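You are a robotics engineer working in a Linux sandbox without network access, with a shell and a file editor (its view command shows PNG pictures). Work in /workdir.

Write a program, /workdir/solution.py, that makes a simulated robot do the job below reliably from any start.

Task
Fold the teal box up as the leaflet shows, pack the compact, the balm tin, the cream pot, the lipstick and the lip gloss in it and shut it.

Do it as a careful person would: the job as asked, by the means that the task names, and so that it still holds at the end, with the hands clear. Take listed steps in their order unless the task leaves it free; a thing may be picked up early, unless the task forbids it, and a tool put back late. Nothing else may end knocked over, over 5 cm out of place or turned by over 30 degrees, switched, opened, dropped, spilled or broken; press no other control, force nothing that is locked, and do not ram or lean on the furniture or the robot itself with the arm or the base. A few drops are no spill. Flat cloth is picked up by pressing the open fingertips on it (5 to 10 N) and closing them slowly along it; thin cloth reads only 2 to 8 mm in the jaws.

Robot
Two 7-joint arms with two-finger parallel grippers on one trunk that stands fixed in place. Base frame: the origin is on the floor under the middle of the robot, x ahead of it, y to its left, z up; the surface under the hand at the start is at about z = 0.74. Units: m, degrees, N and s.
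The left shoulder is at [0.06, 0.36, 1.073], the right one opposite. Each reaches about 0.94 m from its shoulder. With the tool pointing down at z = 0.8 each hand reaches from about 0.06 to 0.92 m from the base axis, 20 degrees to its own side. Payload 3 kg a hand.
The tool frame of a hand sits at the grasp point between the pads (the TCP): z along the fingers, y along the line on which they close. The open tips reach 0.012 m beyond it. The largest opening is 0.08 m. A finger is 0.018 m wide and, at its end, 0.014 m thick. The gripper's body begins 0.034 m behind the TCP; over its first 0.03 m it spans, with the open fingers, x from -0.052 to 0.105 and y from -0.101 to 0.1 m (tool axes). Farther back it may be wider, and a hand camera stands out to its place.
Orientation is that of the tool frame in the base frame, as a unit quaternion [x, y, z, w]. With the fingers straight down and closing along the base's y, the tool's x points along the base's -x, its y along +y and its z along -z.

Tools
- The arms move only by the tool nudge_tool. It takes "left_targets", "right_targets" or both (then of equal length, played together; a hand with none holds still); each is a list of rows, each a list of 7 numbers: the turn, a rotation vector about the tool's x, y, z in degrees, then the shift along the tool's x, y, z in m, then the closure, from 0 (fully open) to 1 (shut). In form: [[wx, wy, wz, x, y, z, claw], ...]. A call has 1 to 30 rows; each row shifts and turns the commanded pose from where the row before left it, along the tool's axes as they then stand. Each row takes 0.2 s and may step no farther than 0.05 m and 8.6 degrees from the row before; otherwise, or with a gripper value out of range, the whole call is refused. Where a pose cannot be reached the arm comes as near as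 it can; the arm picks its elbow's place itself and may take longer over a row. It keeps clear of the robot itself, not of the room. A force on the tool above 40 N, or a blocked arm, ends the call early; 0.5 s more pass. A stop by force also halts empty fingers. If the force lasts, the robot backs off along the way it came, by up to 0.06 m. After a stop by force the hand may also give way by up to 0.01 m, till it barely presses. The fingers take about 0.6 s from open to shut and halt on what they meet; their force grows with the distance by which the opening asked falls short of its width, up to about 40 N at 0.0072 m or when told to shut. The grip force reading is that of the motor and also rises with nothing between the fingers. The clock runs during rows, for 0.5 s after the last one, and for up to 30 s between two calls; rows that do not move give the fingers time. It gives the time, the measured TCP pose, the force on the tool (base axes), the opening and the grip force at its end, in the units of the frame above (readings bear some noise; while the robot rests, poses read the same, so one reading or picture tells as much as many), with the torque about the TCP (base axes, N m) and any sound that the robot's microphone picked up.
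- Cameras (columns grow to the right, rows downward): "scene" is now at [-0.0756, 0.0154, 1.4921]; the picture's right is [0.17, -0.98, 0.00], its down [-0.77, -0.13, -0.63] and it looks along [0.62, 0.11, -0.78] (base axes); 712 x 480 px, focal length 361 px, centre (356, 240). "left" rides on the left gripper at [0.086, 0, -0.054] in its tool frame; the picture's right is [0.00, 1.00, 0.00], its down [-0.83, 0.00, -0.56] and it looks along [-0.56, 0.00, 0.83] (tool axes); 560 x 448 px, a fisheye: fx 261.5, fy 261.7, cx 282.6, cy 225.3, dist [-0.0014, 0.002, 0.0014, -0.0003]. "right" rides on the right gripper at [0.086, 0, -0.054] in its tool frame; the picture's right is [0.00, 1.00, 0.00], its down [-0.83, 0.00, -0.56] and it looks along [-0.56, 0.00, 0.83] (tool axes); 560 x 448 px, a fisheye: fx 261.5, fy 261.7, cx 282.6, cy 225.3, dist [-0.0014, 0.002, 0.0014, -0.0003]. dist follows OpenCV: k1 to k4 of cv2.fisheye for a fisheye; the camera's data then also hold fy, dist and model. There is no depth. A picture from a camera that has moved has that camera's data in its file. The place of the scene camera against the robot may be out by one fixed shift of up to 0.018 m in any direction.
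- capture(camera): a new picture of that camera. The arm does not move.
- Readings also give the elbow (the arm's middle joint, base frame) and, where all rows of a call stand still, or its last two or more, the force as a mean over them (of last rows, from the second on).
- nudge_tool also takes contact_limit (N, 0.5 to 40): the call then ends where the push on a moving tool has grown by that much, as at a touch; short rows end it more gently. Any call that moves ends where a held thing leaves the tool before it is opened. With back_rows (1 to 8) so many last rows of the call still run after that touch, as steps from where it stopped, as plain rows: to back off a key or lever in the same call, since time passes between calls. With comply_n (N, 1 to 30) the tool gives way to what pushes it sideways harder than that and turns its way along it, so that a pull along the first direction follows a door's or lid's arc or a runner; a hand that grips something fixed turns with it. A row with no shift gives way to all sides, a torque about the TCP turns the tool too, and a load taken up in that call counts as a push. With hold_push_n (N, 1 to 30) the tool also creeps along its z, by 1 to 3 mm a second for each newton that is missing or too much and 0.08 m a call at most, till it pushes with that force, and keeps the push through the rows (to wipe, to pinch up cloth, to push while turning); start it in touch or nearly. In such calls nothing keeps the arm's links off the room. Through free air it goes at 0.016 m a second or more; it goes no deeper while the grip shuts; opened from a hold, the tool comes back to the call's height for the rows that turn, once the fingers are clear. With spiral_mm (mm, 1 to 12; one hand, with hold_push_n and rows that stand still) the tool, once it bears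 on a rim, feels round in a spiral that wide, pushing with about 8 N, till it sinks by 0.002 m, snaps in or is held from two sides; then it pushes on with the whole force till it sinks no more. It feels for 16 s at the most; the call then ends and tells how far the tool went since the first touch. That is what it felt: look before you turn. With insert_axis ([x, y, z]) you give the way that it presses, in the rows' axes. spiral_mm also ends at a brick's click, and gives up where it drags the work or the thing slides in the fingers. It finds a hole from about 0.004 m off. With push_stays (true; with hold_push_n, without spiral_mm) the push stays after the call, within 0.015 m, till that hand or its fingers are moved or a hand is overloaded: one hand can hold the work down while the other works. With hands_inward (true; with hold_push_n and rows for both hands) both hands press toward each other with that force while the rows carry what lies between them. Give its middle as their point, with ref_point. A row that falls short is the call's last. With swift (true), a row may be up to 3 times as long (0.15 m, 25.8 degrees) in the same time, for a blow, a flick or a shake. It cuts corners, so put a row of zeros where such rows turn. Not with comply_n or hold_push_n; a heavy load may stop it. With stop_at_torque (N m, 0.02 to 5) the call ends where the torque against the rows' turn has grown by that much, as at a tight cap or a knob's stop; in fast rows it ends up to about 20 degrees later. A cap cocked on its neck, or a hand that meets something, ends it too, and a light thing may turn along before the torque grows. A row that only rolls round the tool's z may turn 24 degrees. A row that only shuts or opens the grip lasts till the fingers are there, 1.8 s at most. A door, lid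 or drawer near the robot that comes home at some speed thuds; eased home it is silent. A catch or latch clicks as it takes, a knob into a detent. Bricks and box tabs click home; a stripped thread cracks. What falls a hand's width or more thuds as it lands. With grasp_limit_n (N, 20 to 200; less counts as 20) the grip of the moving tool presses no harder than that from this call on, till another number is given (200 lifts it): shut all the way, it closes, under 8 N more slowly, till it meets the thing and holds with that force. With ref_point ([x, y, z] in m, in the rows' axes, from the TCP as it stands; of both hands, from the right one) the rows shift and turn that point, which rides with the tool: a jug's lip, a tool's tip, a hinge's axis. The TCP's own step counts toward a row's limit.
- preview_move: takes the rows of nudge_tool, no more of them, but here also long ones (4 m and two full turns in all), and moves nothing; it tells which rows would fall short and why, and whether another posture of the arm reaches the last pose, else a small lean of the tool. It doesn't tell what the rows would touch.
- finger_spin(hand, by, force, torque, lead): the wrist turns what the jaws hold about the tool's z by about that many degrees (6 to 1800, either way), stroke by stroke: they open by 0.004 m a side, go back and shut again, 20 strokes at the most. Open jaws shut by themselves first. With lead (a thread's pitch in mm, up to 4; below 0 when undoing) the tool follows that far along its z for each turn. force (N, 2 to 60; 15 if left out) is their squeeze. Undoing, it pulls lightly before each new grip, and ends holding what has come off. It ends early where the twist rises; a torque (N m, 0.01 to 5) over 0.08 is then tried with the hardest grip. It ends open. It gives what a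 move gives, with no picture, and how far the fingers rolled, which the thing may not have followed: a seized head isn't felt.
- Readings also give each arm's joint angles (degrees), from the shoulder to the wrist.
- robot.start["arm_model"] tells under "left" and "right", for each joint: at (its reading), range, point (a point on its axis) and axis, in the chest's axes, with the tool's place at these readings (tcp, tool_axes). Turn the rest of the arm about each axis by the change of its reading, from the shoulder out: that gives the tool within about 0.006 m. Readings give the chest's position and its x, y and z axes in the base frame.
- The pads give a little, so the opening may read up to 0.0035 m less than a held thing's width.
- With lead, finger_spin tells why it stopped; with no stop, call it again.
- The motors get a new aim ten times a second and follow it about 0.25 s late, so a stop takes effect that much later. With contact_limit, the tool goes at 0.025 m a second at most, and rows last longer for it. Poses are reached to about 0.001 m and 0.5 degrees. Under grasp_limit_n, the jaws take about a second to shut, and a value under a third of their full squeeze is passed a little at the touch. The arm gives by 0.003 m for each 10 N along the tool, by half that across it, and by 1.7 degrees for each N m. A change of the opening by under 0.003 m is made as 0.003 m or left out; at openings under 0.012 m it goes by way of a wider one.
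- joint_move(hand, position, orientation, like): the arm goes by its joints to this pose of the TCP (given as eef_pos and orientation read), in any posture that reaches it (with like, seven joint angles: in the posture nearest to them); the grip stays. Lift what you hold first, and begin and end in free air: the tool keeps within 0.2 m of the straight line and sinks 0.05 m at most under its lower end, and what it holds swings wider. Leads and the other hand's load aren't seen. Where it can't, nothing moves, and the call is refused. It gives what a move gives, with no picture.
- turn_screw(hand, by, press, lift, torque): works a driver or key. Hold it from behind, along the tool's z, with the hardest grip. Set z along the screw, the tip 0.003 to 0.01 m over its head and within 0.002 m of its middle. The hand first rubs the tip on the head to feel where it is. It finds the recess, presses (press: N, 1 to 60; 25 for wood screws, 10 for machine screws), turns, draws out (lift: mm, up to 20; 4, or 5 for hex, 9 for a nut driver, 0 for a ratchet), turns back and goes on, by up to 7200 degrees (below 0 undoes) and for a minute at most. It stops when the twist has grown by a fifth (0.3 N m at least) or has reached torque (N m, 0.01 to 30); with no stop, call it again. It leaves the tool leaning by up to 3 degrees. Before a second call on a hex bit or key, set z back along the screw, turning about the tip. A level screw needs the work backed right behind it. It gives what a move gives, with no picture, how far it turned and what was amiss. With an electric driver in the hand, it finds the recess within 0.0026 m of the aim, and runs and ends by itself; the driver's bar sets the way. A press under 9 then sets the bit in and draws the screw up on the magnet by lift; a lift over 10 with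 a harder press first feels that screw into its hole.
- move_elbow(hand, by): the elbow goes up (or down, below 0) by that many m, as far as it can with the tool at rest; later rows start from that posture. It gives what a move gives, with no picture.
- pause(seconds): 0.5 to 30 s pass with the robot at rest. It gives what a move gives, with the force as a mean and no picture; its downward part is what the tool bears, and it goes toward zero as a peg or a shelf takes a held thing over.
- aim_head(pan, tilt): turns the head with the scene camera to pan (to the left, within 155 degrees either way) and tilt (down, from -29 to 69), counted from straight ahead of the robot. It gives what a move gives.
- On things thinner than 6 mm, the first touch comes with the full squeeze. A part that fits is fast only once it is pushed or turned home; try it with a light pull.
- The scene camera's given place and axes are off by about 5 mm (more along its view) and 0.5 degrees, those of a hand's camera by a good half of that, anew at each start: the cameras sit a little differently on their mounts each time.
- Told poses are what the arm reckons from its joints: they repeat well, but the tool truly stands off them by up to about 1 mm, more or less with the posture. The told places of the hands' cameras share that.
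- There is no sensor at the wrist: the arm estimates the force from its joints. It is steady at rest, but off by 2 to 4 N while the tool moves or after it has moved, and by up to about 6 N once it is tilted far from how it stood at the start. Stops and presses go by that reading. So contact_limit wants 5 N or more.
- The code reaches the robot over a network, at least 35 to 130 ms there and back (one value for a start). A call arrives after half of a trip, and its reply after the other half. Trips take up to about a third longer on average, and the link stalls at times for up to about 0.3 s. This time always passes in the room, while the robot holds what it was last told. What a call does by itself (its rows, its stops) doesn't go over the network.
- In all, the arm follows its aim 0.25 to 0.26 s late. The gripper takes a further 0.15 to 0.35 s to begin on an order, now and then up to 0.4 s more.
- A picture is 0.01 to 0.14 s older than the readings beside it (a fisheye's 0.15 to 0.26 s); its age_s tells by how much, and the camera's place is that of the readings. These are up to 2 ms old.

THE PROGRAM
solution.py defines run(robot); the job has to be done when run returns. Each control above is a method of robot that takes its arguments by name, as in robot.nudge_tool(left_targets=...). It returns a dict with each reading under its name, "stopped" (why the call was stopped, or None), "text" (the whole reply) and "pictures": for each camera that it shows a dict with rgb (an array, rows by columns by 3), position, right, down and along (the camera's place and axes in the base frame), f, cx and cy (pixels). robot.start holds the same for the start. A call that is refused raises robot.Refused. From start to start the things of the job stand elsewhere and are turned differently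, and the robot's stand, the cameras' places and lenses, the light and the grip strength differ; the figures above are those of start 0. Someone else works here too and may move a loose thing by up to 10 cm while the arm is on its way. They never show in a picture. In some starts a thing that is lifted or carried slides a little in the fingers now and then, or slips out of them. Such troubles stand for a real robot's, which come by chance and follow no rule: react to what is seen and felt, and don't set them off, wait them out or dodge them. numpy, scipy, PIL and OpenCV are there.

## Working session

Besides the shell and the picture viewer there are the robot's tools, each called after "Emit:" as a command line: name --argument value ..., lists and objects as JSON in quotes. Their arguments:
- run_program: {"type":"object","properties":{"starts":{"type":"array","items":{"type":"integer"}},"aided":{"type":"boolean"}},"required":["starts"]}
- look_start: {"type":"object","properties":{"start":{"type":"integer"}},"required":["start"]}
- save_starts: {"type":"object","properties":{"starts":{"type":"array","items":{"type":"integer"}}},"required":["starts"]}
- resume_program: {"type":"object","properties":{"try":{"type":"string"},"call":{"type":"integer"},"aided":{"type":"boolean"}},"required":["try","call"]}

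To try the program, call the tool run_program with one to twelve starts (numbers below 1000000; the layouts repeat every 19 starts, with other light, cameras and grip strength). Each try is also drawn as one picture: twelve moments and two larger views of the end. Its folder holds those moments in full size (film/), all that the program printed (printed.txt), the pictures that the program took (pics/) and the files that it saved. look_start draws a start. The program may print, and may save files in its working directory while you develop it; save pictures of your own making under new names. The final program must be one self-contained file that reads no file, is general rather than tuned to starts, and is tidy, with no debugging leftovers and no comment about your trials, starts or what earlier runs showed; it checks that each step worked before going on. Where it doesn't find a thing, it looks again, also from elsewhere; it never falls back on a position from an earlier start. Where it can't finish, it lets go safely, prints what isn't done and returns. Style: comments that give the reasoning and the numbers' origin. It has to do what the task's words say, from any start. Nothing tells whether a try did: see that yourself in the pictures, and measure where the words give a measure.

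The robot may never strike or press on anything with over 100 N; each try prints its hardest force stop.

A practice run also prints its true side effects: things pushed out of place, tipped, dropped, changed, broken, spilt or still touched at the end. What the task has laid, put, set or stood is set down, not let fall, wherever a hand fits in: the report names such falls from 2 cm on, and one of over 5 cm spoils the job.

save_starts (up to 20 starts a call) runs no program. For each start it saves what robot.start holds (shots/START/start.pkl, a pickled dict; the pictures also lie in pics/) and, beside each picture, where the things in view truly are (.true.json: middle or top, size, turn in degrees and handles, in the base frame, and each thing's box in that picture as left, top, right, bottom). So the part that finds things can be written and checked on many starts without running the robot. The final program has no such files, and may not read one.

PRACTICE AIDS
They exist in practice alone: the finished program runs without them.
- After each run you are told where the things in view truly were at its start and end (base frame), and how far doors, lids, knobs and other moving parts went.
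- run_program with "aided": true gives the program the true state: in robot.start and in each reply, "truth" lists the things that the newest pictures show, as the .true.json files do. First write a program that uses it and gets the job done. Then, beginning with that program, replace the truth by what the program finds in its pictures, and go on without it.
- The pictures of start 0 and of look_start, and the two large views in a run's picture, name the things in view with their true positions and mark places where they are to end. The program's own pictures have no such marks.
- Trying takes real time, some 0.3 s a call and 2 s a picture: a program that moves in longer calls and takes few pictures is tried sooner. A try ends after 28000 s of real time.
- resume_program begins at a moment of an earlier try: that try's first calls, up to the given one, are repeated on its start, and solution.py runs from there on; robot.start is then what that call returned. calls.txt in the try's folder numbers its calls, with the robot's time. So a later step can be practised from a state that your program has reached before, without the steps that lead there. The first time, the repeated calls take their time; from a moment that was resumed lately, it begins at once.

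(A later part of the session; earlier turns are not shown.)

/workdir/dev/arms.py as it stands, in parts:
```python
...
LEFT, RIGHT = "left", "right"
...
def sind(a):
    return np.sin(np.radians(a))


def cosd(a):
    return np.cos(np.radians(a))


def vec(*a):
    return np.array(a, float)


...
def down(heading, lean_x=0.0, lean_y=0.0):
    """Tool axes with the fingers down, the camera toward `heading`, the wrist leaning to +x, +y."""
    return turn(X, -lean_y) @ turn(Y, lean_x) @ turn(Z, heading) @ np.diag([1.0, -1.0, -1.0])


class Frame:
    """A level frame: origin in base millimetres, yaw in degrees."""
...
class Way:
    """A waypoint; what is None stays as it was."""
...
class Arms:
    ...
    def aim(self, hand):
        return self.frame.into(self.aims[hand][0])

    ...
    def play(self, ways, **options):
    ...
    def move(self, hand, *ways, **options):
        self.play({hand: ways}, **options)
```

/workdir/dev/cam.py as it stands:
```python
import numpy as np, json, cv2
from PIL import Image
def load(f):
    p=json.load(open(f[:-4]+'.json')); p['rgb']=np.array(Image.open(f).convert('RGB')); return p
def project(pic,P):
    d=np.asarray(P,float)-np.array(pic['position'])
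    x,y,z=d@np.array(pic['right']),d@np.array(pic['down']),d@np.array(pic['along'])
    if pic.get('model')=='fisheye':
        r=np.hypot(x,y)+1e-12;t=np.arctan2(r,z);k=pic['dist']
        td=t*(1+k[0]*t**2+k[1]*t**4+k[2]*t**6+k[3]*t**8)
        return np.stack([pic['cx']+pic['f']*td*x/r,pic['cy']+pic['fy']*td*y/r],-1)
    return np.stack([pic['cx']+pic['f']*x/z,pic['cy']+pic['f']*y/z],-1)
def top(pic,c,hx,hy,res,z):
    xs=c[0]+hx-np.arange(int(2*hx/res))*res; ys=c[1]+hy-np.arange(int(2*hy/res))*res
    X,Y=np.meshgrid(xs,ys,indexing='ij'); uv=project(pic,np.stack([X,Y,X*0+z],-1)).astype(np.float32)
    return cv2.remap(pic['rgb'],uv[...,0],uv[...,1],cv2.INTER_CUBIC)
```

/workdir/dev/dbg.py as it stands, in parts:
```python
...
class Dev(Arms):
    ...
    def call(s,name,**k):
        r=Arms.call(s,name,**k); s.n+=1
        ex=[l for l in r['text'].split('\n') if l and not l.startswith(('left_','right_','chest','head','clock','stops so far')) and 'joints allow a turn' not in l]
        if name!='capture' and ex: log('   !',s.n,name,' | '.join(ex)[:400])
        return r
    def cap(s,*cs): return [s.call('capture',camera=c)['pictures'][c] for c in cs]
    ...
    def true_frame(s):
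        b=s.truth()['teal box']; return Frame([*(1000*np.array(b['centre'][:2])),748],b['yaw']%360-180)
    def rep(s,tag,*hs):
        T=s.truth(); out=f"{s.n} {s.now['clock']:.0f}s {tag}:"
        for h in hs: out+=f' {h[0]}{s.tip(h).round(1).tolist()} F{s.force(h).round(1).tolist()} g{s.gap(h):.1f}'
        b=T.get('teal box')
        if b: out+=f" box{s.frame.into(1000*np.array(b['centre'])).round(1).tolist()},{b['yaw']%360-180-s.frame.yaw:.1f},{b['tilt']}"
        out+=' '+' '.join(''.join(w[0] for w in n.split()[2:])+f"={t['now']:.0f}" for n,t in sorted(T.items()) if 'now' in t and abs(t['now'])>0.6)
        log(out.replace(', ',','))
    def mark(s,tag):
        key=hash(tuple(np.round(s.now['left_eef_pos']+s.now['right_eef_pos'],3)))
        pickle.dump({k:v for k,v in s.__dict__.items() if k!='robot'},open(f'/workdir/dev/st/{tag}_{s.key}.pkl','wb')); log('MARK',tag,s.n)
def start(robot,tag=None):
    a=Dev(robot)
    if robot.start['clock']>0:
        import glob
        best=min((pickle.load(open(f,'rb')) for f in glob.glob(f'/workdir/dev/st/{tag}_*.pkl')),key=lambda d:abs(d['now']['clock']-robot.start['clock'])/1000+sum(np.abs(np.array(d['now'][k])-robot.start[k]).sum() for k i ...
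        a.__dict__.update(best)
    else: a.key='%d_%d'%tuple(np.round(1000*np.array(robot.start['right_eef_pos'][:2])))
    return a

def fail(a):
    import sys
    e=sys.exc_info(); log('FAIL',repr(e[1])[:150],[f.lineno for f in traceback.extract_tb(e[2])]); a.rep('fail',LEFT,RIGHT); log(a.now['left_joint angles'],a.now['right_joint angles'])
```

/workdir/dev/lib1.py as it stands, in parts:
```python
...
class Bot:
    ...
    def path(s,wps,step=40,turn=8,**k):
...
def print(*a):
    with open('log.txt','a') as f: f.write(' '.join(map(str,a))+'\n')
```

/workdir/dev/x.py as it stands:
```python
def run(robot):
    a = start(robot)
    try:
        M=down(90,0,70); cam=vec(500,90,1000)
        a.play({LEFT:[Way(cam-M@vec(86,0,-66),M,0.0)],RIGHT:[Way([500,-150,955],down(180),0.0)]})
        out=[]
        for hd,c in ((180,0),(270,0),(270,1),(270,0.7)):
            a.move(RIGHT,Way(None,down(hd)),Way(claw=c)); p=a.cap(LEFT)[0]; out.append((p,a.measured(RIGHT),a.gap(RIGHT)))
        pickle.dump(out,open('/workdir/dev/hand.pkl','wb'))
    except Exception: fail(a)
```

Emit:
run_program --starts '[9]' --aided true

```text
start 9: the program ran to its end; ended at 11 s after 9 calls; force stops 0; side effects: none; picture: runs/015_start9/film.png
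truly, at the start (base frame, m): teal box middle [0.488, -0.044, 0.749], turned -180.0 degrees; compact middle [0.456, 0.353, 0.757], turned 180.0 degrees; teal box inside top [0.488, -0.045, 0.75], turned -180.0 degrees; balm tin middle [0.444, 0.242, 0.757], turned -58.0 degrees; cream pot middle [0.616, 0.184, 0.76], turned -85.0 degrees; lipstick middle [0.471, 0.163, 0.758], turned 9.0 degrees; lip gloss middle [0.35, 0.203, 0.757], turned -26.0 degrees; teal box left side middle [0.615, -0.044, 0.749], turned to 0.0 degrees (shut 90.0, open 0.0); teal box left front ear middle [0.615, 0.058, 0.749], turned to -0.0 degrees (shut 90.0, open 0.0); kit board middle [0.48, -0.055, 0.744], turned -90.0 degrees; teal box front wall middle [0.488, 0.057, 0.749], turned to -0.0 degrees (shut 90.0, open 0.0); teal box wall top middle [0.488, 0.085, 0.749], turned to -0.0 degrees (shut 90.0, open 0.0); teal box left back ear middle [0.615, -0.144, 0.749], turned to 0.0 degrees (shut 90.0, open 0.0); teal box back wall middle [0.488, -0.144, 0.749], turned to -0.0 degrees (shut 90.0, open 0.0); teal box inner wall middle [0.488, 0.113, 0.749], turned to -0.0 degrees (shut 90.0, open 0.0); teal box right side middle [0.361, -0.044, 0.749], turned to 0.0 degrees (shut 90.0, open 0.0)
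truly, at the end (base frame, m): teal box middle [0.488, -0.044, 0.749], turned -180.0 degrees; compact middle [0.456, 0.353, 0.757], turned 180.0 degrees; teal box inside top [0.488, -0.045, 0.75], turned -180.0 degrees; balm tin middle [0.444, 0.242, 0.757], turned -58.0 degrees; cream pot middle [0.616, 0.184, 0.76], turned -85.0 degrees; lipstick middle [0.471, 0.163, 0.758], turned 9.0 degrees; lip gloss middle [0.35, 0.203, 0.757], turned -26.0 degrees; teal box back wall middle [0.488, -0.144, 0.749], turned to -0.0 degrees (shut 90.0, open 0.0); teal box lid middle [0.488, -0.241, 0.749], turned to 0.0 degrees (shut 90.0, open 0.0); kit board middle [0.48, -0.055, 0.744], turned -90.0 degrees; teal box left back ear middle [0.615, -0.144, 0.749], turned to 0.0 degrees (shut 90.0, open 0.0); teal box right back ear middle [0.361, -0.144, 0.749], turned to 0.0 degrees (shut 90.0, open 0.0); teal box left lid wing middle [0.606, -0.245, 0.749], turned to 0.0 degrees (shut 90.0, open 0.0); teal box left side middle [0.615, -0.044, 0.749], turned to 0.0 degrees (shut 90.0, open 0.0); teal box right lid wing middle [0.37, -0.245, 0.749], turned to 0.0 degrees (shut 90.0, open 0.0); teal box right side middle [0.361, -0.044, 0.749], turned to 0.0 degrees (shut 90.0, open 0.0)
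truly, parts that move: teal box left side turns from 90 (shut) to 0 (open) degrees: 0 at the start, 0 to 0 on the way, 0 at the end; teal box left front ear turns from 90 (shut) to 0 (open) degrees: -0 at the start, -0 to -0 on the way, -0 at the end; teal box front wall turns from 90 (shut) to 0 (open) degrees: -0 at the start, -0 to -0 on the way, -0 at the end; teal box wall top turns from 90 (shut) to 0 (open) degrees: -0 at the start, -0 to -0 on the way, -0 at the end; teal box left back ear turns from 90 (shut) to 0 (open) degrees: 0 at the start, 0 to 0 on the way, 0 at the end; teal box back wall turns from 90 (shut) to 0 (open) degrees: -0 at the start, -0 to -0 on the way, -0 at the end; teal box inner wall turns from 90 (shut) to 0 (open) degrees: -0 at the start, -0 to -0 on the way, -0 at the end; teal box right side turns from 90 (shut) to 0 (open) degrees: 0 at the start, 0 to 0 on the way, 0 at the end
```

```bash
cd /workdir; cat runs/015*/log.txt; cat > dev/handview.py <<'E'
import sys,pickle; sys.path.insert(0,'dev')
from cam import *
ims=[]
for k,(p,(tip,M),g) in enumerate(pickle.load(open('dev/hand.pkl','rb'))):
    ax=M[:,0] if k==0 else M[:,1]; s=3
    u=np.arange(-130*s,130*s)/s; v=np.arange(170*s,-10*s,-1)/s
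    U,V=np.meshgrid(u,v); P=(tip+U[...,None]*ax-V[...,None]*M[:,2])/1000
    uv=project(p,P).astype(np.float32); im=cv2.remap(p['rgb'],uv[...,0],uv[...,1],cv2.INTER_CUBIC)
    for x in range(-120,121,20):
        for z in range(0,170,10): cv2.circle(im,((x+130)*s,(170-z)*s),1,(255,0,0),-1)
        cv2.putText(im,str(x),((x+130)*s-10,178*s),0,0.4,(255,255,0))
    for z in range(0,170,20): cv2.putText(im,str(z),(0,(170-z)*s),0,0.4,(255,255,0))
    ims.append(im)
Image.fromarray(np.vstack([np.hstack(ims[:2]),np.hstack(ims[2:])])).save('m.png')
E
python3 dev/handview.py
```

```text
cat: 'runs/015*/log.txt': No such file or directory
```

View /workdir/m.png

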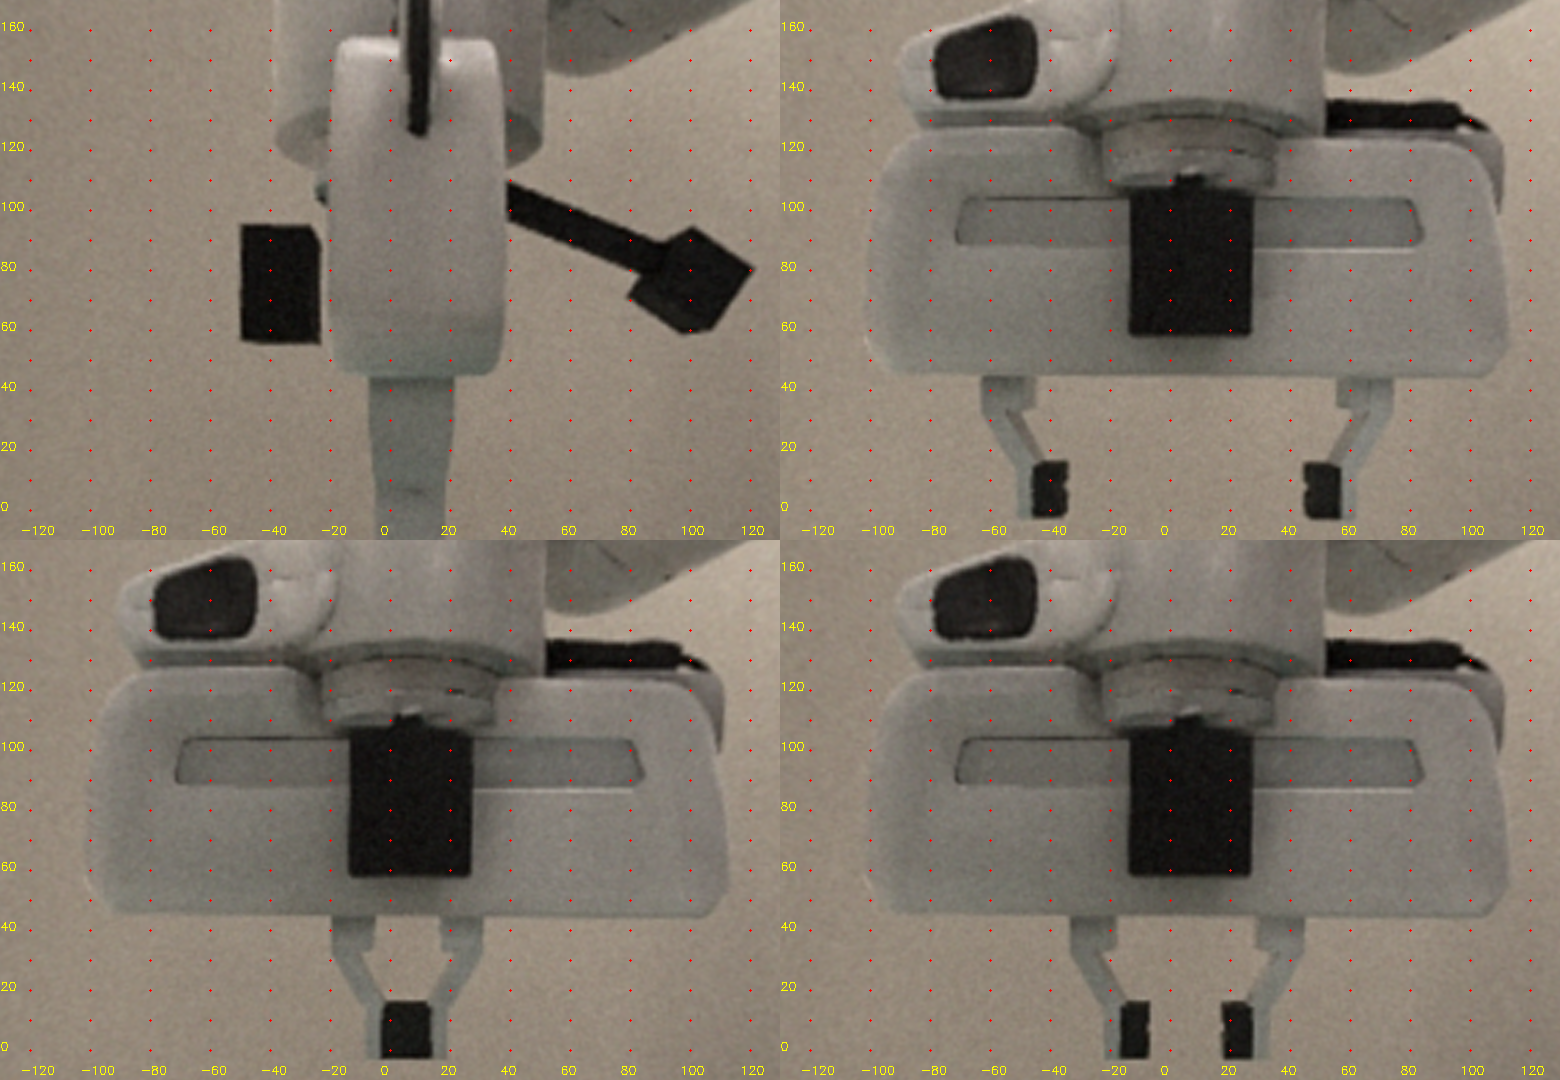

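```bash
cd /workdir
cat > dev/steps1.py <<'E'

FINGER = 13.3
HALF_X, HALF_Y, WALL = 101.0, 74.5, 52.0
def claw(gap): return 1 - gap / 80

def pin(a, hand, x, y, axes=None, claw=0.0):
    axes = down(180, 8) if axes is None else axes
    a.move(hand, Way([x, y, 110], axes, claw), Way([x, y, 20]), Way([x, y, 7], step=6), Way([x, y, -4], step=1.5))
    a.frame = a.true_frame()

def unpin(a, hand, z=130):
    p = a.aim(hand); a.move(hand, Way([p[0], p[1], 10], step=5), Way([p[0], p[1], z]))

def grip(a, hand, x, y, axes):
    a.move(hand, Way([x, y, 90], axes, claw(36)), Way([x, y, 18], step=25), Way(claw=1.0))

def ungrip(a, hand, z=110):
    p = a.aim(hand); a.move(hand, Way(claw=claw(36)), Way([p[0], p[1], z]))

def raise_flap(a, hand, hinge, out, length, heading, final, tag, bite=3, grow=2):
    lean = -3 * out; floor = 0.3
    axes = down(heading, lean[0], lean[1])
    P = lambda u, z: hinge + (u + FINGER) * out + z * Z
    a.move(hand, Way(P(length + 6, 90), axes, 1.0), Way(P(length + 6, 20)), Way(P(length + 6, 5), step=8), Way(P(length + 4, floor), step=1.2))
    a.cap(hand); a.rep(tag + ' down', hand)
    def K(ang):
        r = np.interp(ang, [65, 100], [length, length - 10])
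        return P(r * cosd(ang) - np.interp(ang, [0, 20, 50, 90], [bite, bite + grow, bite + grow, 0]), r * sind(ang) + floor)
    a.move(hand, Way(K(0), step=2.5)); a.rep(tag + ' 0', hand)
    a.move(hand, *[Way(K(t)) for t in (2, 4, 7, 10, 14, 18, 22, 26, 30)]); a.rep(tag + ' 30', hand)
    for t0, t1 in ((30, 90), (90, final)):
        a.move(hand, *[Way(K(t)) for t in np.linspace(t0, t1, int((t1 - t0) / 5.5) + 1)[1:]]); a.rep(f'{tag} {t1}', hand)
    a.cap(hand)
    a.move(hand, Way(P(12, length - 8), step=8), Way(P(12, 90))); a.rep(tag + ' free', hand)

def fold_ear(a, hand, sx, sy, final, tag):
    axes = down(90 if sy > 0 else 270, 0, 12 * sy)
    def K(t, z=36, off=0.85):
        n, d = vec(sx * cosd(t), sy * sind(t), 0), vec(-sx * sind(t), sy * cosd(t), 0)
        r = np.interp(t, [0, 85, 110], [42, 36, 48])
        return vec(sx * HALF_X, sy * 72, z) + r * d + (FINGER * abs(cosd(t)) + 9 * abs(sind(t)) + off) * n
    a.move(hand, Way(K(0, 85, 14), axes, 1.0), Way(K(0, 36, 14), step=25)); a.cap(hand); a.rep(tag + ' 0', hand)
    a.move(hand, *[Way(K(t), step=8) for t in np.linspace(0, final, 16)]); a.cap(hand); a.rep(tag + ' end', hand)
    a.move(hand, *[Way(K(t), step=10) for t in np.linspace(final, 65, 5)[1:]], Way(K(65, 85))); a.rep(tag + ' free', hand)
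E
cat > dev/x.py <<'E'

def run(robot):
    a = start(robot)
    try:
        a.frame = a.true_frame()
        a.play({LEFT: [Way([-60, 260, 220], down(90))], RIGHT: [Way([30, -112, 150], down(180, 8))]})
        pin(a, RIGHT, 30, -112); a.rep('pin', RIGHT)
        raise_flap(a, LEFT, vec(-HALF_X, 60, 0), -X, WALL, 90, 123, 'near')
        unpin(a, RIGHT); a.move(RIGHT, Way([100, -200, 160], down(270)))
        grip(a, LEFT, -HALF_X, 0, down(90)); a.rep('grip', LEFT)
        a.move(LEFT, Way(a.aim(LEFT) + [-58, -20, 0.5], step=8)); a.rep('drag', LEFT)
        ungrip(a, LEFT); a.frame = a.true_frame()
        pin(a, LEFT, -30, 112); a.rep('pin', LEFT)
        raise_flap(a, RIGHT, vec(HALF_X, -60, 0), X, WALL, 270, 123, 'far')
        fold_ear(a, RIGHT, 1, -1, 115, 'far back')
        fold_ear(a, RIGHT, -1, -1, 115, 'near back')
        unpin(a, LEFT); a.move(LEFT, Way([-100, 160, 130], down(90)))
        grip(a, RIGHT, HALF_X, -45, down(270, 0, -10)); a.frame = a.true_frame(); a.rep('grip', RIGHT)
        fold_ear(a, LEFT, 1, 1, 115, 'far front')
        fold_ear(a, LEFT, -1, 1, 115, 'near front')
        a.cap('scene'); a.move(LEFT, Way()); a.rep('all'); a.mark('ears')
    except Exception: fail(a)
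E
cat dev/arms.py dev/dbg.py dev/steps1.py dev/x.py > solution.py
```

```text
(no output)
```

Emit:
run_program --starts '[2,6]' --aided true

```text
start 2: the program ran to its end; ended at 93 s after 49 calls; force stops 0; side effects: flat box left side is still touched; picture: runs/016_start2/film.png
truly, at the start (base frame, m): teal box middle [0.438, -0.194, 0.749], turned -180.0 degrees; compact middle [0.607, 0.061, 0.756], turned -42.0 degrees; teal box inside top [0.438, -0.195, 0.75], turned -180.0 degrees; balm tin middle [0.588, 0.212, 0.757], turned -53.0 degrees; cream pot middle [0.34, 0.065, 0.76], turned 15.0 degrees; lipstick middle [0.398, 0.132, 0.758], turned 103.0 degrees; lip gloss middle [0.261, 0.067, 0.757], turned 90.0 degrees; teal box left side middle [0.565, -0.194, 0.749], turned to 0.0 degrees (shut 90.0, open 0.0); teal box left back ear middle [0.565, -0.294, 0.749], turned to 0.0 degrees (shut 90.0, open 0.0); flat box leaflet middle [0.802, -0.098, 0.873], turned -82.0 degrees; teal box left front ear middle [0.565, -0.092, 0.749], turned to -0.0 degrees (shut 90.0, open 0.0); teal box left lid wing middle [0.556, -0.395, 0.749], turned to 0.0 degrees (shut 90.0, open 0.0); teal box back wall middle [0.438, -0.295, 0.749], turned to -0.0 degrees (shut 90.0, open 0.0); kit board middle [0.43, -0.205, 0.744], turned -90.0 degrees; teal box front wall middle [0.438, -0.093, 0.749], turned to -0.0 degrees (shut 90.0, open 0.0); teal box wall top middle [0.438, -0.065, 0.749], turned to 0.0 degrees (shut 90.0, open 0.0)
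truly, at the end (base frame, m): teal box middle [0.476, -0.202, 0.749], turned 176.0 degrees; compact middle [0.608, 0.061, 0.756], turned -42.0 degrees; teal box inside top [0.475, -0.203, 0.75], turned 176.0 degrees; balm tin middle [0.588, 0.212, 0.757], turned -53.0 degrees; cream pot middle [0.34, 0.065, 0.76], turned 15.0 degrees; lipstick middle [0.398, 0.132, 0.758], turned 103.0 degrees; lip gloss middle [0.261, 0.067, 0.757], turned 90.0 degrees; teal box left side middle [0.576, -0.209, 0.775], turned to 89.7 degrees (shut 90.0, open 0.0); teal box left back ear middle [0.57, -0.308, 0.775], turned to -0.7 degrees (shut 90.0, open 0.0); teal box right front ear middle [0.362, -0.092, 0.766], turned to -0.1 degrees (shut 90.0, open 0.0); teal box back wall middle [0.469, -0.302, 0.749], turned to 0.1 degrees (shut 90.0, open 0.0); teal box front wall middle [0.482, -0.101, 0.749], turned to 0.0 degrees (shut 90.0, open 0.0); teal box wall top middle [0.484, -0.073, 0.749], turned to -0.1 degrees (shut 90.0, open 0.0); teal box inner wall middle [0.486, -0.045, 0.749], turned to 0.1 degrees (shut 90.0, open 0.0); teal box left front ear middle [0.558, -0.119, 0.775], turned to 57.9 degrees (shut 90.0, open 0.0); teal box right side middle [0.355, -0.193, 0.766], turned to 39.6 degrees (shut 90.0, open 0.0)
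truly, parts that move: teal box left side turns from 90 (shut) to 0 (open) degrees: 0 at the start, 0 to 124.7 on the way, 89.7 at the end; teal box left back ear turns from 90 (shut) to 0 (open) degrees: 0 at the start, -1.1 to 0.1 on the way, -0.7 at the end; teal box left front ear turns from 90 (shut) to 0 (open) degrees: -0 at the start, -1.2 to 115.5 on the way, 57.9 at the end; teal box left lid wing turns from 90 (shut) to 0 (open) degrees: 0 at the start, 0 to 0.2 on the way, 0.2 at the end; teal box back wall turns from 90 (shut) to 0 (open) degrees: -0 at the start, -0 to 0.1 on the way, 0.1 at the end; teal box front wall turns from 90 (shut) to 0 (open) degrees: -0 at the start, -0 to -0 on the way, 0 at the end; teal box wall top turns from 90 (shut) to 0 (open) degrees: 0 at the start, -0.1 to 0 on the way, -0.1 at the end; teal box lid turns from 90 (shut) to 0 (open) degrees: 0 at the start, 0 to 0 on the way, 0 at the end

start 6: the program ran to its end; ended at 90 s after 49 calls; force stops 0; side effects: flat box left side is still touched; picture: runs/016_start6/film.png
truly, at the start (base frame, m): teal box middle [0.638, -0.144, 0.749], turned -180.0 degrees; compact middle [0.734, 0.107, 0.757], turned -66.0 degrees; teal box inside top [0.638, -0.145, 0.75], turned -180.0 degrees; balm tin middle [0.85, 0.175, 0.749], turned -155.0 degrees; cream pot middle [0.644, 0.188, 0.76], turned -36.0 degrees; lipstick middle [0.771, 0.266, 0.758], turned 73.0 degrees; lip gloss middle [0.509, 0.221, 0.757], turned 168.0 degrees; kit board middle [0.63, -0.155, 0.744], turned -90.0 degrees; teal box back wall middle [0.638, -0.244, 0.749], turned to -0.0 degrees (shut 90.0, open 0.0); teal box left side middle [0.765, -0.144, 0.749],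 turned to 0.0 degrees (shut 90.0, open 0.0); teal box front wall middle [0.638, -0.043, 0.749], turned to -0.0 degrees (shut 90.0, open 0.0); teal box wall top middle [0.638, -0.014, 0.749], turned to -0.0 degrees (shut 90.0, open 0.0); teal box left back ear middle [0.765, -0.243, 0.749], turned to 0.0 degrees (shut 90.0, open 0.0); teal box right side middle [0.511, -0.144, 0.749], turned to 0.0 degrees (shut 90.0, open 0.0); teal box left front ear middle [0.765, -0.042, 0.749], turned to -0.0 degrees (shut 90.0, open 0.0); teal box inner wall middle [0.638, 0.013, 0.749], turned to -0.0 degrees (shut 90.0, open 0.0)
truly, at the end (base frame, m): teal box middle [0.6, -0.148, 0.749], turned -174.0 degrees; compact middle [0.734, 0.107, 0.757], turned -66.0 degrees; teal box inside top [0.6, -0.15, 0.75], turned -174.0 degrees; balm tin middle [0.85, 0.175, 0.749], turned -155.0 degrees; cream pot middle [0.644, 0.188, 0.76], turned -36.0 degrees; lipstick middle [0.771, 0.266, 0.758], turned 73.0 degrees; lip gloss middle [0.509, 0.221, 0.757], turned 168.0 degrees; teal box left back ear middle [0.736, -0.234, 0.756], turned to -0.5 degrees (shut 90.0, open 0.0); teal box left side middle [0.725, -0.135, 0.756], turned to 15.5 degrees (shut 90.0, open 0.0); teal box right front ear middle [0.468, -0.061, 0.764], turned to 0.1 degrees (shut 90.0, open 0.0); teal box front wall middle [0.589, -0.048, 0.749], turned to 0.0 degrees (shut 90.0, open 0.0); teal box wall top middle [0.586, -0.02, 0.749], turned to -0.1 degrees (shut 90.0, open 0.0); kit board middle [0.63, -0.155, 0.744], turned -90.0 degrees; teal box inner wall middle [0.583, 0.008, 0.749], turned to 0.1 degrees (shut 90.0, open 0.0); teal box right side middle [0.478, -0.162, 0.764], turned to 36.1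 degrees (shut 90.0, open 0.0); teal box left front ear middle [0.714, -0.034, 0.756], turned to -0.5 degrees (shut 90.0, open 0.0)
truly, parts that move: teal box back wall turns from 90 (shut) to 0 (open) degrees: -0 at the start, -0 to 0.2 on the way, -0 at the end; teal box left side turns from 90 (shut) to 0 (open) degrees: 0 at the start, 0 to 122.9 on the way, 15.5 at the end; teal box front wall turns from 90 (shut) to 0 (open) degrees: -0 at the start, -0 to -0 on the way, 0 at the end; teal box wall top turns from 90 (shut) to 0 (open) degrees: -0 at the start, -0.1 to -0 on the way, -0.1 at the end; teal box left back ear turns from 90 (shut) to 0 (open) degrees: 0 at the start, -0.8 to 1.2 on the way, -0.5 at the end; teal box right side turns from 90 (shut) to 0 (open) degrees: 0 at the start, 0 to 118.8 on the way, 36.1 at the end; teal box left front ear turns from 90 (shut) to 0 (open) degrees: -0 at the start, -1.1 to -0 on the way, -0.5 at the end; teal box inner wall turns from 90 (shut) to 0 (open) degrees: -0 at the start, -0 to 0.1 on the way, 0.1 at the end
```

```bash
cd /workdir; tail -n 50 runs/016*/log.txt
```

```text
==> runs/016_start2/log.txt <==
2 6s pin: r[30.2,-111.5,2.6] F[-6.8,-1.1,21.4] g79.9 box[0.0,0.0,1.0],0.0,0 
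4 10s near down: l[-169.8,59.7,0.3] F[-1.6,0.7,-0.1] g0.0 box[0.0,0.0,1.0],0.0,0 
5 11s near 0: l[-165.4,60.0,0.9] F[-5.9,1.2,0.4] g0.0 box[0.0,0.0,1.0],0.0,0 
6 14s near 30: l[-157.2,60.8,26.0] F[-8.1,4.3,0.3] g0.0 box[2.0,0.0,1.0],0.0,0 rs=29
7 16s near 90: l[-114.6,59.6,45.3] F[-1.3,0.9,0.4] g0.0 box[2.0,0.0,1.0],0.0,0 rs=89
8 18s near 123: l[-91.2,59.7,35.9] F[-1.4,0.7,1.2] g0.0 box[2.0,0.0,1.0],0.0,0 rs=122
10 20s near free: l[-125.9,60.0,90.2] F[-0.1,-0.1,0.1] g0.0 box[2.0,0.0,1.0],0.0,0 rs=61
13 27s grip: l[-100.9,0.2,18.2] F[-2.1,-1.3,2.1] g0.0 box[43.0,-11.0,1.0],-6.0,0 rs=18
14 29s drag: l[-158.1,-20.1,18.6] F[0.3,2.0,0.3] g0.0 box[37.0,-10.0,1.0],-4.0,0 rs=39
16 36s pin: l[-29.5,111.6,2.7] F[-7.7,5.4,16.2] g79.6 box[0.0,0.0,1.0],0.0,0 rs=39
18 40s far down: r[170.0,-59.9,0.5] F[0.4,-0.3,0.3] g0.0 box[0.0,0.0,1.0],0.0,0 rs=39
19 41s far 0: r[165.6,-60.8,1.5] F[6.1,-0.7,0.3] g0.0 box[-0.9,-1.1,1.0],0.0,0 ls=1 rs=39
20 43s far 30: r[156.8,-61.1,28.2] F[7.3,-1.8,0.6] g0.0 box[-0.9,-1.1,1.0],0.0,0 ls=32 rs=39
21 46s far 90: r[114.0,-59.9,45.4] F[1.7,0.3,0.8] g0.0 box[-0.9,-1.1,1.0],0.0,0 ls=91
22 48s far 123: r[91.2,-59.7,35.9] F[1.8,0.9,1.0] g0.0 box[-0.9,-1.1,1.0],0.0,0 ls=125
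24 50s far free: r[125.7,-60.3,90.2] F[-0.1,-0.1,-1.5] g0.0 box[-0.9,-1.1,1.0],0.0,0 ls=63 rs=39
26 51s far back 0: r[131.7,-114.5,41.2] F[7.3,1.7,10.4] g0.0 box[-0.9,-1.1,1.0],0.0,0 lbe=-1 ls=58
28 55s far back end: r[50.9,-64.9,36.3] F[0.9,-0.6,-1.0] g0.0 box[0.9,1.1,1.0],1.0,0 lbe=-1 lfe=-1 ls=69
29 58s far back free: r[73.8,-100.6,84.3] F[1.1,-0.1,0.0] g0.0 box[0.9,1.1,1.0],1.0,0 lbe=-1 lfe=-1 ls=69
31 61s near back 0: r[-128.2,-113.9,35.3] F[1.3,0.5,0.1] g0.0 box[0.9,1.1,1.0],1.0,0 lfe=-1 rs=39
33 65s near back end: r[-50.9,-64.5,35.9] F[-0.4,-0.5,0.0] g0.0 box[0.9,1.1,1.0],1.0,0 lfe=-1 rs=39
34 67s near back free: r[-73.2,-100.6,84.7] F[-0.0,0.2,-0.1] g0.0 box[0.9,1.1,1.0],1.0,0 lfe=-1 rs=39
37 74s grip: r[100.6,-47.6,19.9] F[-0.7,1.5,4.3] g1.8 box[0.0,0.0,1.0],0.0,0 lbe=-1 lfe=-1 ls=90
39 77s far front 0: l[129.0,113.6,37.0] F[-1.9,-1.5,0.0] g0.0 box[-0.9,-1.1,1.0],0.0,0 lbe=-1 lfe=-1 ls=90
41 81s far front end: l[51.5,65.0,36.0] F[-1.7,1.3,1.5] g0.0 box[-0.9,-1.1,1.0],0.0,0 lbe=-1 lfe=116 ls=90
42 83s far front free: l[72.8,101.6,84.9] F[-1.3,-0.4,0.3] g0.0 box[-0.9,-1.1,1.0],0.0,0 lbe=-1 lfe=58 ls=90
44 85s near front 0: l[-128.7,113.8,36.1] F[-1.3,-1.0,0.9] g0.0 box[-0.9,-1.1,1.0],0.0,0 lbe=-1 lfe=58 ls=90 rs=40
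46 89s near front end: l[-51.0,65.7,36.3] F[-2.0,1.5,1.0] g0.0 box[-0.9,-1.1,1.0],0.0,0 lbe=-1 ls=90 rs=40
47 92s near front free: l[-73.4,101.0,85.5] F[-0.5,1.6,0.1] g0.0 box[-0.9,-1.1,1.0],0.0,0 lbe=-1 lfe=58 ls=90 rs=40
49 93s all: box[-0.9,-1.1,1.0],0.0,0 lbe=-1 lfe=58 ls=90 rs=40
FAIL PicklingError("Can't pickle <class '<run_path>.Frame'>: import of module '<run_path>' failed") [226, 149]
49 93s fail: l[-73.3,100.9,85.3] F[-0.5,1.6,0.0] g0.0 r[100.0,-47.6,19.8] F[-0.3,0.3,6.6] g1.8 box[-0.9,-1.1,1.0],0.0,0 lbe=-1 lfe=58 ls=90 rs=40
[31.2, 24.0, 19.5, 128.6, 1.8, 20.3, -47.2] [-5.0, 28.4, 14.4, 132.4, 8.9, 18.3, -86.7]

==> runs/016_start6/log.txt <==
2 6s pin: r[30.2,-112.5,3.1] F[-8.1,-1.2,17.2] g80.1 box[0.0,0.0,1.0],0.0,0 
4 10s near down: l[-170.7,60.2,0.9] F[-0.6,0.1,2.0] g0.0 box[0.0,0.0,1.0],0.0,0 
5 11s near 0: l[-165.5,59.6,0.9] F[-7.0,-0.2,3.4] g0.0 box[1.0,1.0,1.0],0.0,0 
6 13s near 30: l[-155.9,61.1,24.7] F[-5.9,2.2,-0.1] g0.0 box[4.0,1.0,1.0],-1.0,0 lbe=1 rs=26
7 16s near 90: l[-112.9,60.2,52.0] F[-3.0,3.8,15.1] g0.0 box[4.0,1.0,1.0],-1.0,0 lbe=1 rs=86
8 18s near 123: l[-91.6,60.0,36.4] F[-0.8,-1.0,2.3] g0.0 box[4.0,1.0,1.0],-1.0,0 lbe=1 rs=119
10 20s near free: l[-126.7,60.1,89.4] F[-0.6,-1.5,0.7] g0.0 box[4.0,1.0,1.0],-1.0,0 lbe=1 rs=59
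13 27s grip: l[-100.9,0.3,17.6] F[0.6,0.1,1.3] g0.0 box[45.0,-6.0,1.0],-4.0,0 rs=17
14 29s drag: l[-158.8,-20.6,18.4] F[0.4,-0.2,0.6] g0.0 box[-10.0,5.0,1.0],7.0,0 rs=18
16 36s pin: l[-29.9,111.7,3.2] F[-5.8,4.6,16.1] g80.1 box[0.0,0.0,1.0],0.0,0 rs=36
18 40s far down: r[169.8,-59.8,0.5] F[-0.0,0.8,1.9] g0.0 box[0.0,0.0,1.0],0.0,0 lbe=1 rs=36
19 41s far 0: r[165.1,-61.9,1.4] F[6.9,-0.1,-0.8] g0.0 box[-1.1,-0.9,1.0],0.0,0 lbe=1 ls=1 rs=36
20 43s far 30: r[155.7,-62.8,28.1] F[5.0,-3.6,-0.9] g0.0 box[-1.1,-0.9,1.0],-1.0,0 lbe=1 ls=32 rs=36
21 46s far 90: r[114.3,-60.4,45.3] F[2.7,1.4,1.6] g0.0 box[-1.1,-0.9,1.0],-1.0,0 lbe=1 ls=89
22 48s far 123: r[91.1,-60.2,36.1] F[0.9,0.1,1.8] g0.0 box[-1.1,-0.9,1.0],-1.0,0 lbe=1 ls=123
24 50s far free: r[125.6,-59.9,90.4] F[-0.5,1.4,-0.3] g0.0 box[-1.1,-0.9,1.0],-1.0,0 lbe=1 ls=61 rs=36
26 51s far back 0: r[130.8,-114.4,42.1] F[4.1,1.7,9.8] g0.0 box[-1.1,-0.9,1.0],-1.0,0 ls=58
28 55s far back end: r[51.0,-65.8,36.1] F[-0.6,0.2,0.5] g0.0 box[1.2,1.9,1.0],1.0,0 lbe=-1 lfe=-1 ls=69
29 57s far back free: r[72.4,-100.9,84.9] F[-0.1,1.3,0.6] g0.0 box[2.2,1.8,1.0],1.0,0 lbe=-1 lfe=-1 ls=69
31 59s near back 0: r[-128.3,-113.7,35.7] F[-1.3,0.3,2.1] g0.0 box[2.2,1.8,1.0],1.0,0 lfe=-1 rs=36
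33 63s near back end: r[-51.9,-64.6,35.9] F[-0.8,-0.6,1.2] g0.0 box[2.2,1.8,1.0],1.0,0 lfe=-1 rs=36
34 66s near back free: r[-73.7,-101.4,84.6] F[1.1,1.5,-0.2] g0.0 box[2.2,1.8,1.0],1.0,0 lfe=-1 rs=36
37 73s grip: r[147.5,-47.7,17.6] F[-0.5,2.4,0.7] g0.0 box[0.0,0.0,1.0],0.0,0 llw=1 ls=15
39 75s far front 0: l[128.3,113.6,36.4] F[1.5,-0.3,1.0] g0.0 box[0.0,0.0,1.0],0.0,0 llw=1 ls=16
41 79s far front end: l[51.5,64.8,35.5] F[0.1,0.1,-0.2] g0.0 box[0.0,0.0,1.0],0.0,0 llw=1 ls=16
42 81s far front free: l[73.6,101.2,84.8] F[-0.1,-0.9,-0.5] g0.0 box[0.0,0.0,1.0],0.0,0 llw=1 ls=15
44 83s near front 0: l[-128.8,113.4,36.0] F[0.1,-0.9,0.4] g0.0 box[0.0,0.0,1.0],0.0,0 ls=16 rs=36
46 87s near front end: l[-50.6,64.4,36.1] F[0.1,-0.6,0.3] g0.0 box[0.0,0.0,1.0],0.0,0 ls=16 rs=36
47 89s near front free: l[-73.2,101.4,84.6] F[0.9,-0.2,-1.2] g0.0 box[0.0,0.0,1.0],0.0,0 ls=15 rs=36
49 90s all: box[0.0,0.0,1.0],0.0,0 llw=1 ls=16 rs=36
FAIL PicklingError("Can't pickle <class '<run_path>.Frame'>: import of module '<run_path>' failed") [226, 149]
49 90s fail: l[-73.2,101.0,84.7] F[0.6,-0.7,-1.0] g0.0 r[147.3,-47.8,17.8] F[-0.6,1.7,1.2] g0.0 box[0.0,0.0,1.0],0.0,0 llw=1 ls=16 rs=36
[21.1, 29.5, 19.8, 119.5, -2.9, 24.1, -43.7] [-2.9, 53.6, 19.1, 85.3, -7.6, 42.1, -80.8]
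```

```bash
cd /workdir; python3 - <<'E'
s=open('dev/dbg.py').read()
s=s.replace("""        key=hash(tuple(np.round(s.now['left_eef_pos']+s.now['right_eef_pos'],3)))
        pickle.dump({k:v for k,v in s.__dict__.items() if k!='robot'}""","""        pickle.dump({k:((v.origin,v.yaw) if k=='frame' else v) for k,v in s.__dict__.items() if k!='robot'}""")
s=s.replace("a.__dict__.update(best)","a.__dict__.update(best); a.frame=Frame(*a.frame)")
open('dev/dbg.py','w').write(s)
E
cat > dev/x.py <<'E'

def run(robot):
    a = start(robot)
    try:
        a.frame = a.true_frame()
        a.play({LEFT: [Way([-60, 260, 220], down(90))], RIGHT: [Way([45, -112, 150], down(180, 8))]})
        pin(a, RIGHT, 45, -112, down(180,15)); a.rep('pin', RIGHT)
        raise_flap(a, LEFT, vec(-HALF_X, 60, 0), -X, WALL, 90, 100, 'near')
        a.frame = a.true_frame(); h=LEFT
        def K(t):
            return vec(-101,60,0.9)+vec(-cosd(t),0,sind(t))*40+vec(-sind(t),0,-cosd(t))*0.85-FINGER*X
        a.move(h,Way([-170,60,90],down(90,0,12)),Way([-170,60,35]),Way(K(50)))
        for t,hold in ((100,0),(100,20),(123,0),(140,0),(150,0),(160,0),(168,0),(174,0),(178,0)):
            a.move(h,*[Way(K(u)) for u in np.linspace(55,t-10,12)],*[Way(K(u)) for u in np.linspace(t-10,t,5)])
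            if hold: a.call('pause',seconds=hold)
            a.rep(f'to {t} {hold}',h)
            a.move(h,*[Way(K(u)) for u in np.linspace(t,45,10)]); a.rep('  rest')
        a.call('pause',seconds=20); a.rep('later')
    except Exception: fail(a)
E
cat dev/arms.py dev/dbg.py dev/steps1.py dev/x.py > solution.py
```

```text
(no output)
```

Emit:
run_program --starts '[9]' --aided true

```text
start 9: the program ran to its end; ended at 121 s after 31 calls; force stops 0; side effects: flat box is still touched; flat box lid is still touched; picture: runs/017_start9/film.png
truly, at the start (base frame, m): teal box middle [0.488, -0.044, 0.749], turned -180.0 degrees; compact middle [0.456, 0.353, 0.757], turned 180.0 degrees; teal box inside top [0.488, -0.045, 0.75], turned -180.0 degrees; balm tin middle [0.444, 0.242, 0.757], turned -58.0 degrees; cream pot middle [0.616, 0.184, 0.76], turned -85.0 degrees; lipstick middle [0.471, 0.163, 0.758], turned 9.0 degrees; lip gloss middle [0.35, 0.203, 0.757], turned -26.0 degrees; teal box left side middle [0.615, -0.044, 0.749], turned to 0.0 degrees (shut 90.0, open 0.0); teal box left front ear middle [0.615, 0.058, 0.749], turned to -0.0 degrees (shut 90.0, open 0.0); kit board middle [0.48, -0.055, 0.744], turned -90.0 degrees; teal box front wall middle [0.488, 0.057, 0.749], turned to -0.0 degrees (shut 90.0, open 0.0); teal box wall top middle [0.488, 0.085, 0.749], turned to -0.0 degrees (shut 90.0, open 0.0); teal box left back ear middle [0.615, -0.144, 0.749], turned to 0.0 degrees (shut 90.0, open 0.0); teal box back wall middle [0.488, -0.144, 0.749], turned to -0.0 degrees (shut 90.0, open 0.0); teal box inner wall middle [0.488, 0.113, 0.749], turned to -0.0 degrees (shut 90.0, open 0.0); teal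 box right side middle [0.361, -0.044, 0.749], turned to 0.0 degrees (shut 90.0, open 0.0)
truly, at the end (base frame, m): teal box middle [0.493, -0.042, 0.749], turned 180.0 degrees; compact middle [0.456, 0.353, 0.757], turned 180.0 degrees; teal box inside top [0.493, -0.043, 0.75], turned 180.0 degrees; balm tin middle [0.444, 0.242, 0.757], turned -58.0 degrees; lipstick middle [0.471, 0.163, 0.758], turned 9.0 degrees; lip gloss middle [0.35, 0.203, 0.757], turned -26.0 degrees; teal box right front ear middle [0.377, 0.054, 0.776], turned to -38.3 degrees (shut 90.0, open 0.0); teal box back wall middle [0.492, -0.143, 0.749], turned to -0.0 degrees (shut 90.0, open 0.0); teal box right side middle [0.394, -0.041, 0.775], turned to 95.4 degrees (shut 90.0, open 0.0); teal box left back ear middle [0.619, -0.143, 0.749], turned to 0.3 degrees (shut 90.0, open 0.0); teal box lid middle [0.491, -0.24, 0.749], turned to 0.0 degrees (shut 90.0, open 0.0); teal box left lid wing middle [0.609, -0.244, 0.749], turned to 0.1 degrees (shut 90.0, open 0.0); kit board middle [0.481, -0.055, 0.744], turned -90.0 degrees; teal box left side middle [0.62, -0.043, 0.749], turned to 0.0 degrees (shut 90.0, open 0.0); teal box right back ear middle [0.375, -0.134, 0.776], turned to -42.2 degrees (shut 90.0, open 0.0); teal box front wall middle [0.494, 0.059, 0.749], turned to 0.1 degrees (shut 90.0, open 0.0)
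truly, parts that move: teal box left side turns from 90 (shut) to 0 (open) degrees: 0 at the start, 0 to 0 on the way, 0 at the end; teal box left front ear turns from 90 (shut) to 0 (open) degrees: -0 at the start, -0 to -0 on the way, -0 at the end; teal box front wall turns from 90 (shut) to 0 (open) degrees: -0 at the start, -0 to 0.1 on the way, 0.1 at the end; teal box wall top turns from 90 (shut) to 0 (open) degrees: -0 at the start, -0 to -0 on the way, 0 at the end; teal box left back ear turns from 90 (shut) to 0 (open) degrees: 0 at the start, 0 to 0.3 on the way, 0.3 at the end; teal box back wall turns from 90 (shut) to 0 (open) degrees: -0 at the start, -0 to -0 on the way, -0 at the end; teal box inner wall turns from 90 (shut) to 0 (open) degrees: -0 at the start, -0 to -0 on the way, -0 at the end; teal box right side turns from 90 (shut) to 0 (open) degrees: 0 at the start, 0 to 164.4 on the way, 95.4 at the end
```

```bash
cd /workdir; tail -n 50 runs/017*/log.txt
```

```text
2 6s pin: r[44.9,-112.5,3.9] F[-7.9,-2.7,20.5] g80.0 box[0.0,0.0,1.0],0.0,0 
4 10s near down: l[-170.8,60.1,1.0] F[-1.5,-1.5,0.7] g0.0 box[0.0,1.0,1.0],0.0,0 
5 11s near 0: l[-165.3,59.9,1.0] F[-6.2,-2.1,2.5] g0.0 box[1.0,1.0,1.0],0.0,0 
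6 14s near 30: l[-156.9,61.4,25.3] F[-5.3,2.6,-2.5] g0.0 box[2.0,1.0,1.0],0.0,0 rs=28
7 16s near 90: l[-114.8,60.1,45.4] F[-4.0,0.6,2.0] g0.0 box[3.0,1.0,1.0],0.0,0 rs=87
8 17s near 100: l[-107.7,59.9,42.0] F[-2.9,-0.9,3.0] g0.0 box[3.0,1.0,1.0],0.0,0 rs=95
10 18s near free: l[-126.7,60.3,89.4] F[0.5,-1.4,-1.6] g0.0 box[3.0,1.0,1.0],0.0,0 rs=47
12 24s to 100 0: l[-108.6,60.1,40.9] F[-2.8,-1.6,-0.9] g0.0 box[0.0,0.0,1.0],0.0,0 rs=98
13 27s   rest: box[0.0,0.0,1.0],0.0,0 rs=56
15 51s to 100 20: l[-108.2,60.4,40.7] F[-3.3,-0.4,-1.3] g0.0 box[1.0,1.0,1.0],-1.0,0 rs=97
16 54s   rest: box[1.0,1.0,1.0],-1.0,0 rs=56
17 58s to 123 0: l[-93.5,60.0,35.5] F[-0.8,0.0,1.5] g0.0 box[1.0,1.0,1.0],-1.0,0 rs=120
18 60s   rest: box[1.0,1.0,1.0],-1.0,0 rs=63
19 64s to 140 0: l[-84.6,59.9,28.5] F[-2.4,-3.1,2.5] g0.0 box[1.0,1.0,1.0],-1.0,0 rfe=-1 rs=138
20 67s   rest: box[1.0,1.0,1.0],-1.0,0 rfe=-1 rs=72
21 71s to 150 0: l[-81.2,59.9,24.0] F[-4.0,2.2,5.3] g0.0 box[2.0,1.0,1.0],-1.0,0 rfe=-14 rs=145
22 74s   rest: box[2.0,1.0,1.0],-1.0,0 rbe=-2 rfe=-2 rs=79
23 78s to 160 0: l[-78.4,59.7,19.1] F[-7.7,-0.5,10.2] g0.0 box[2.0,1.0,1.0],-1.0,0 rfe=-31 rs=152
24 80s   rest: box[2.0,1.0,1.0],-1.0,0 rfe=-16 rs=84
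25 84s to 168 0: l[-75.4,59.5,13.5] F[-3.5,0.1,9.0] g0.0 box[2.0,1.0,1.0],-1.0,0 rfe=-70 rs=162
26 87s   rest: box[2.0,1.0,1.0],-1.0,0 rfe=-34 rs=90
27 91s to 174 0: l[-75.5,59.8,11.3] F[-7.5,0.2,14.2] g0.0 box[2.0,1.0,1.0],-1.0,0 rfe=-72 rs=164
28 93s   rest: box[2.0,1.0,1.0],-1.0,0 rfe=-36 rs=93
29 97s to 178 0: l[-75.2,60.1,10.9] F[-8.8,1.2,20.0] g0.0 box[2.0,1.0,1.0],-1.0,0 rfe=-72 rs=164
30 100s   rest: box[2.0,1.0,1.0],-1.0,0 rbe=-42 rfe=-38 rs=95
31 120s later: box[2.0,1.0,1.0],0.0,0 rbe=-42 rfe=-38 rs=95
```

```bash
cd /workdir; ls runs/017_start9/film; python3 -c "
from PIL import Image
import glob
f=sorted(glob.glob('runs/017_start9/film/*'));print(Image.open(f[0]).size, Image.open('runs/017_start9/film.png').size)"
```

```text
00_0s.png
01_6s.png
02_20s.png
03_27s.png
04_51s.png
05_58s.png
06_71s.png
07_78s.png
08_84s.png
09_91s.png
10_121s.png
11_121s.png
(640, 400) (1280, 1000)
```

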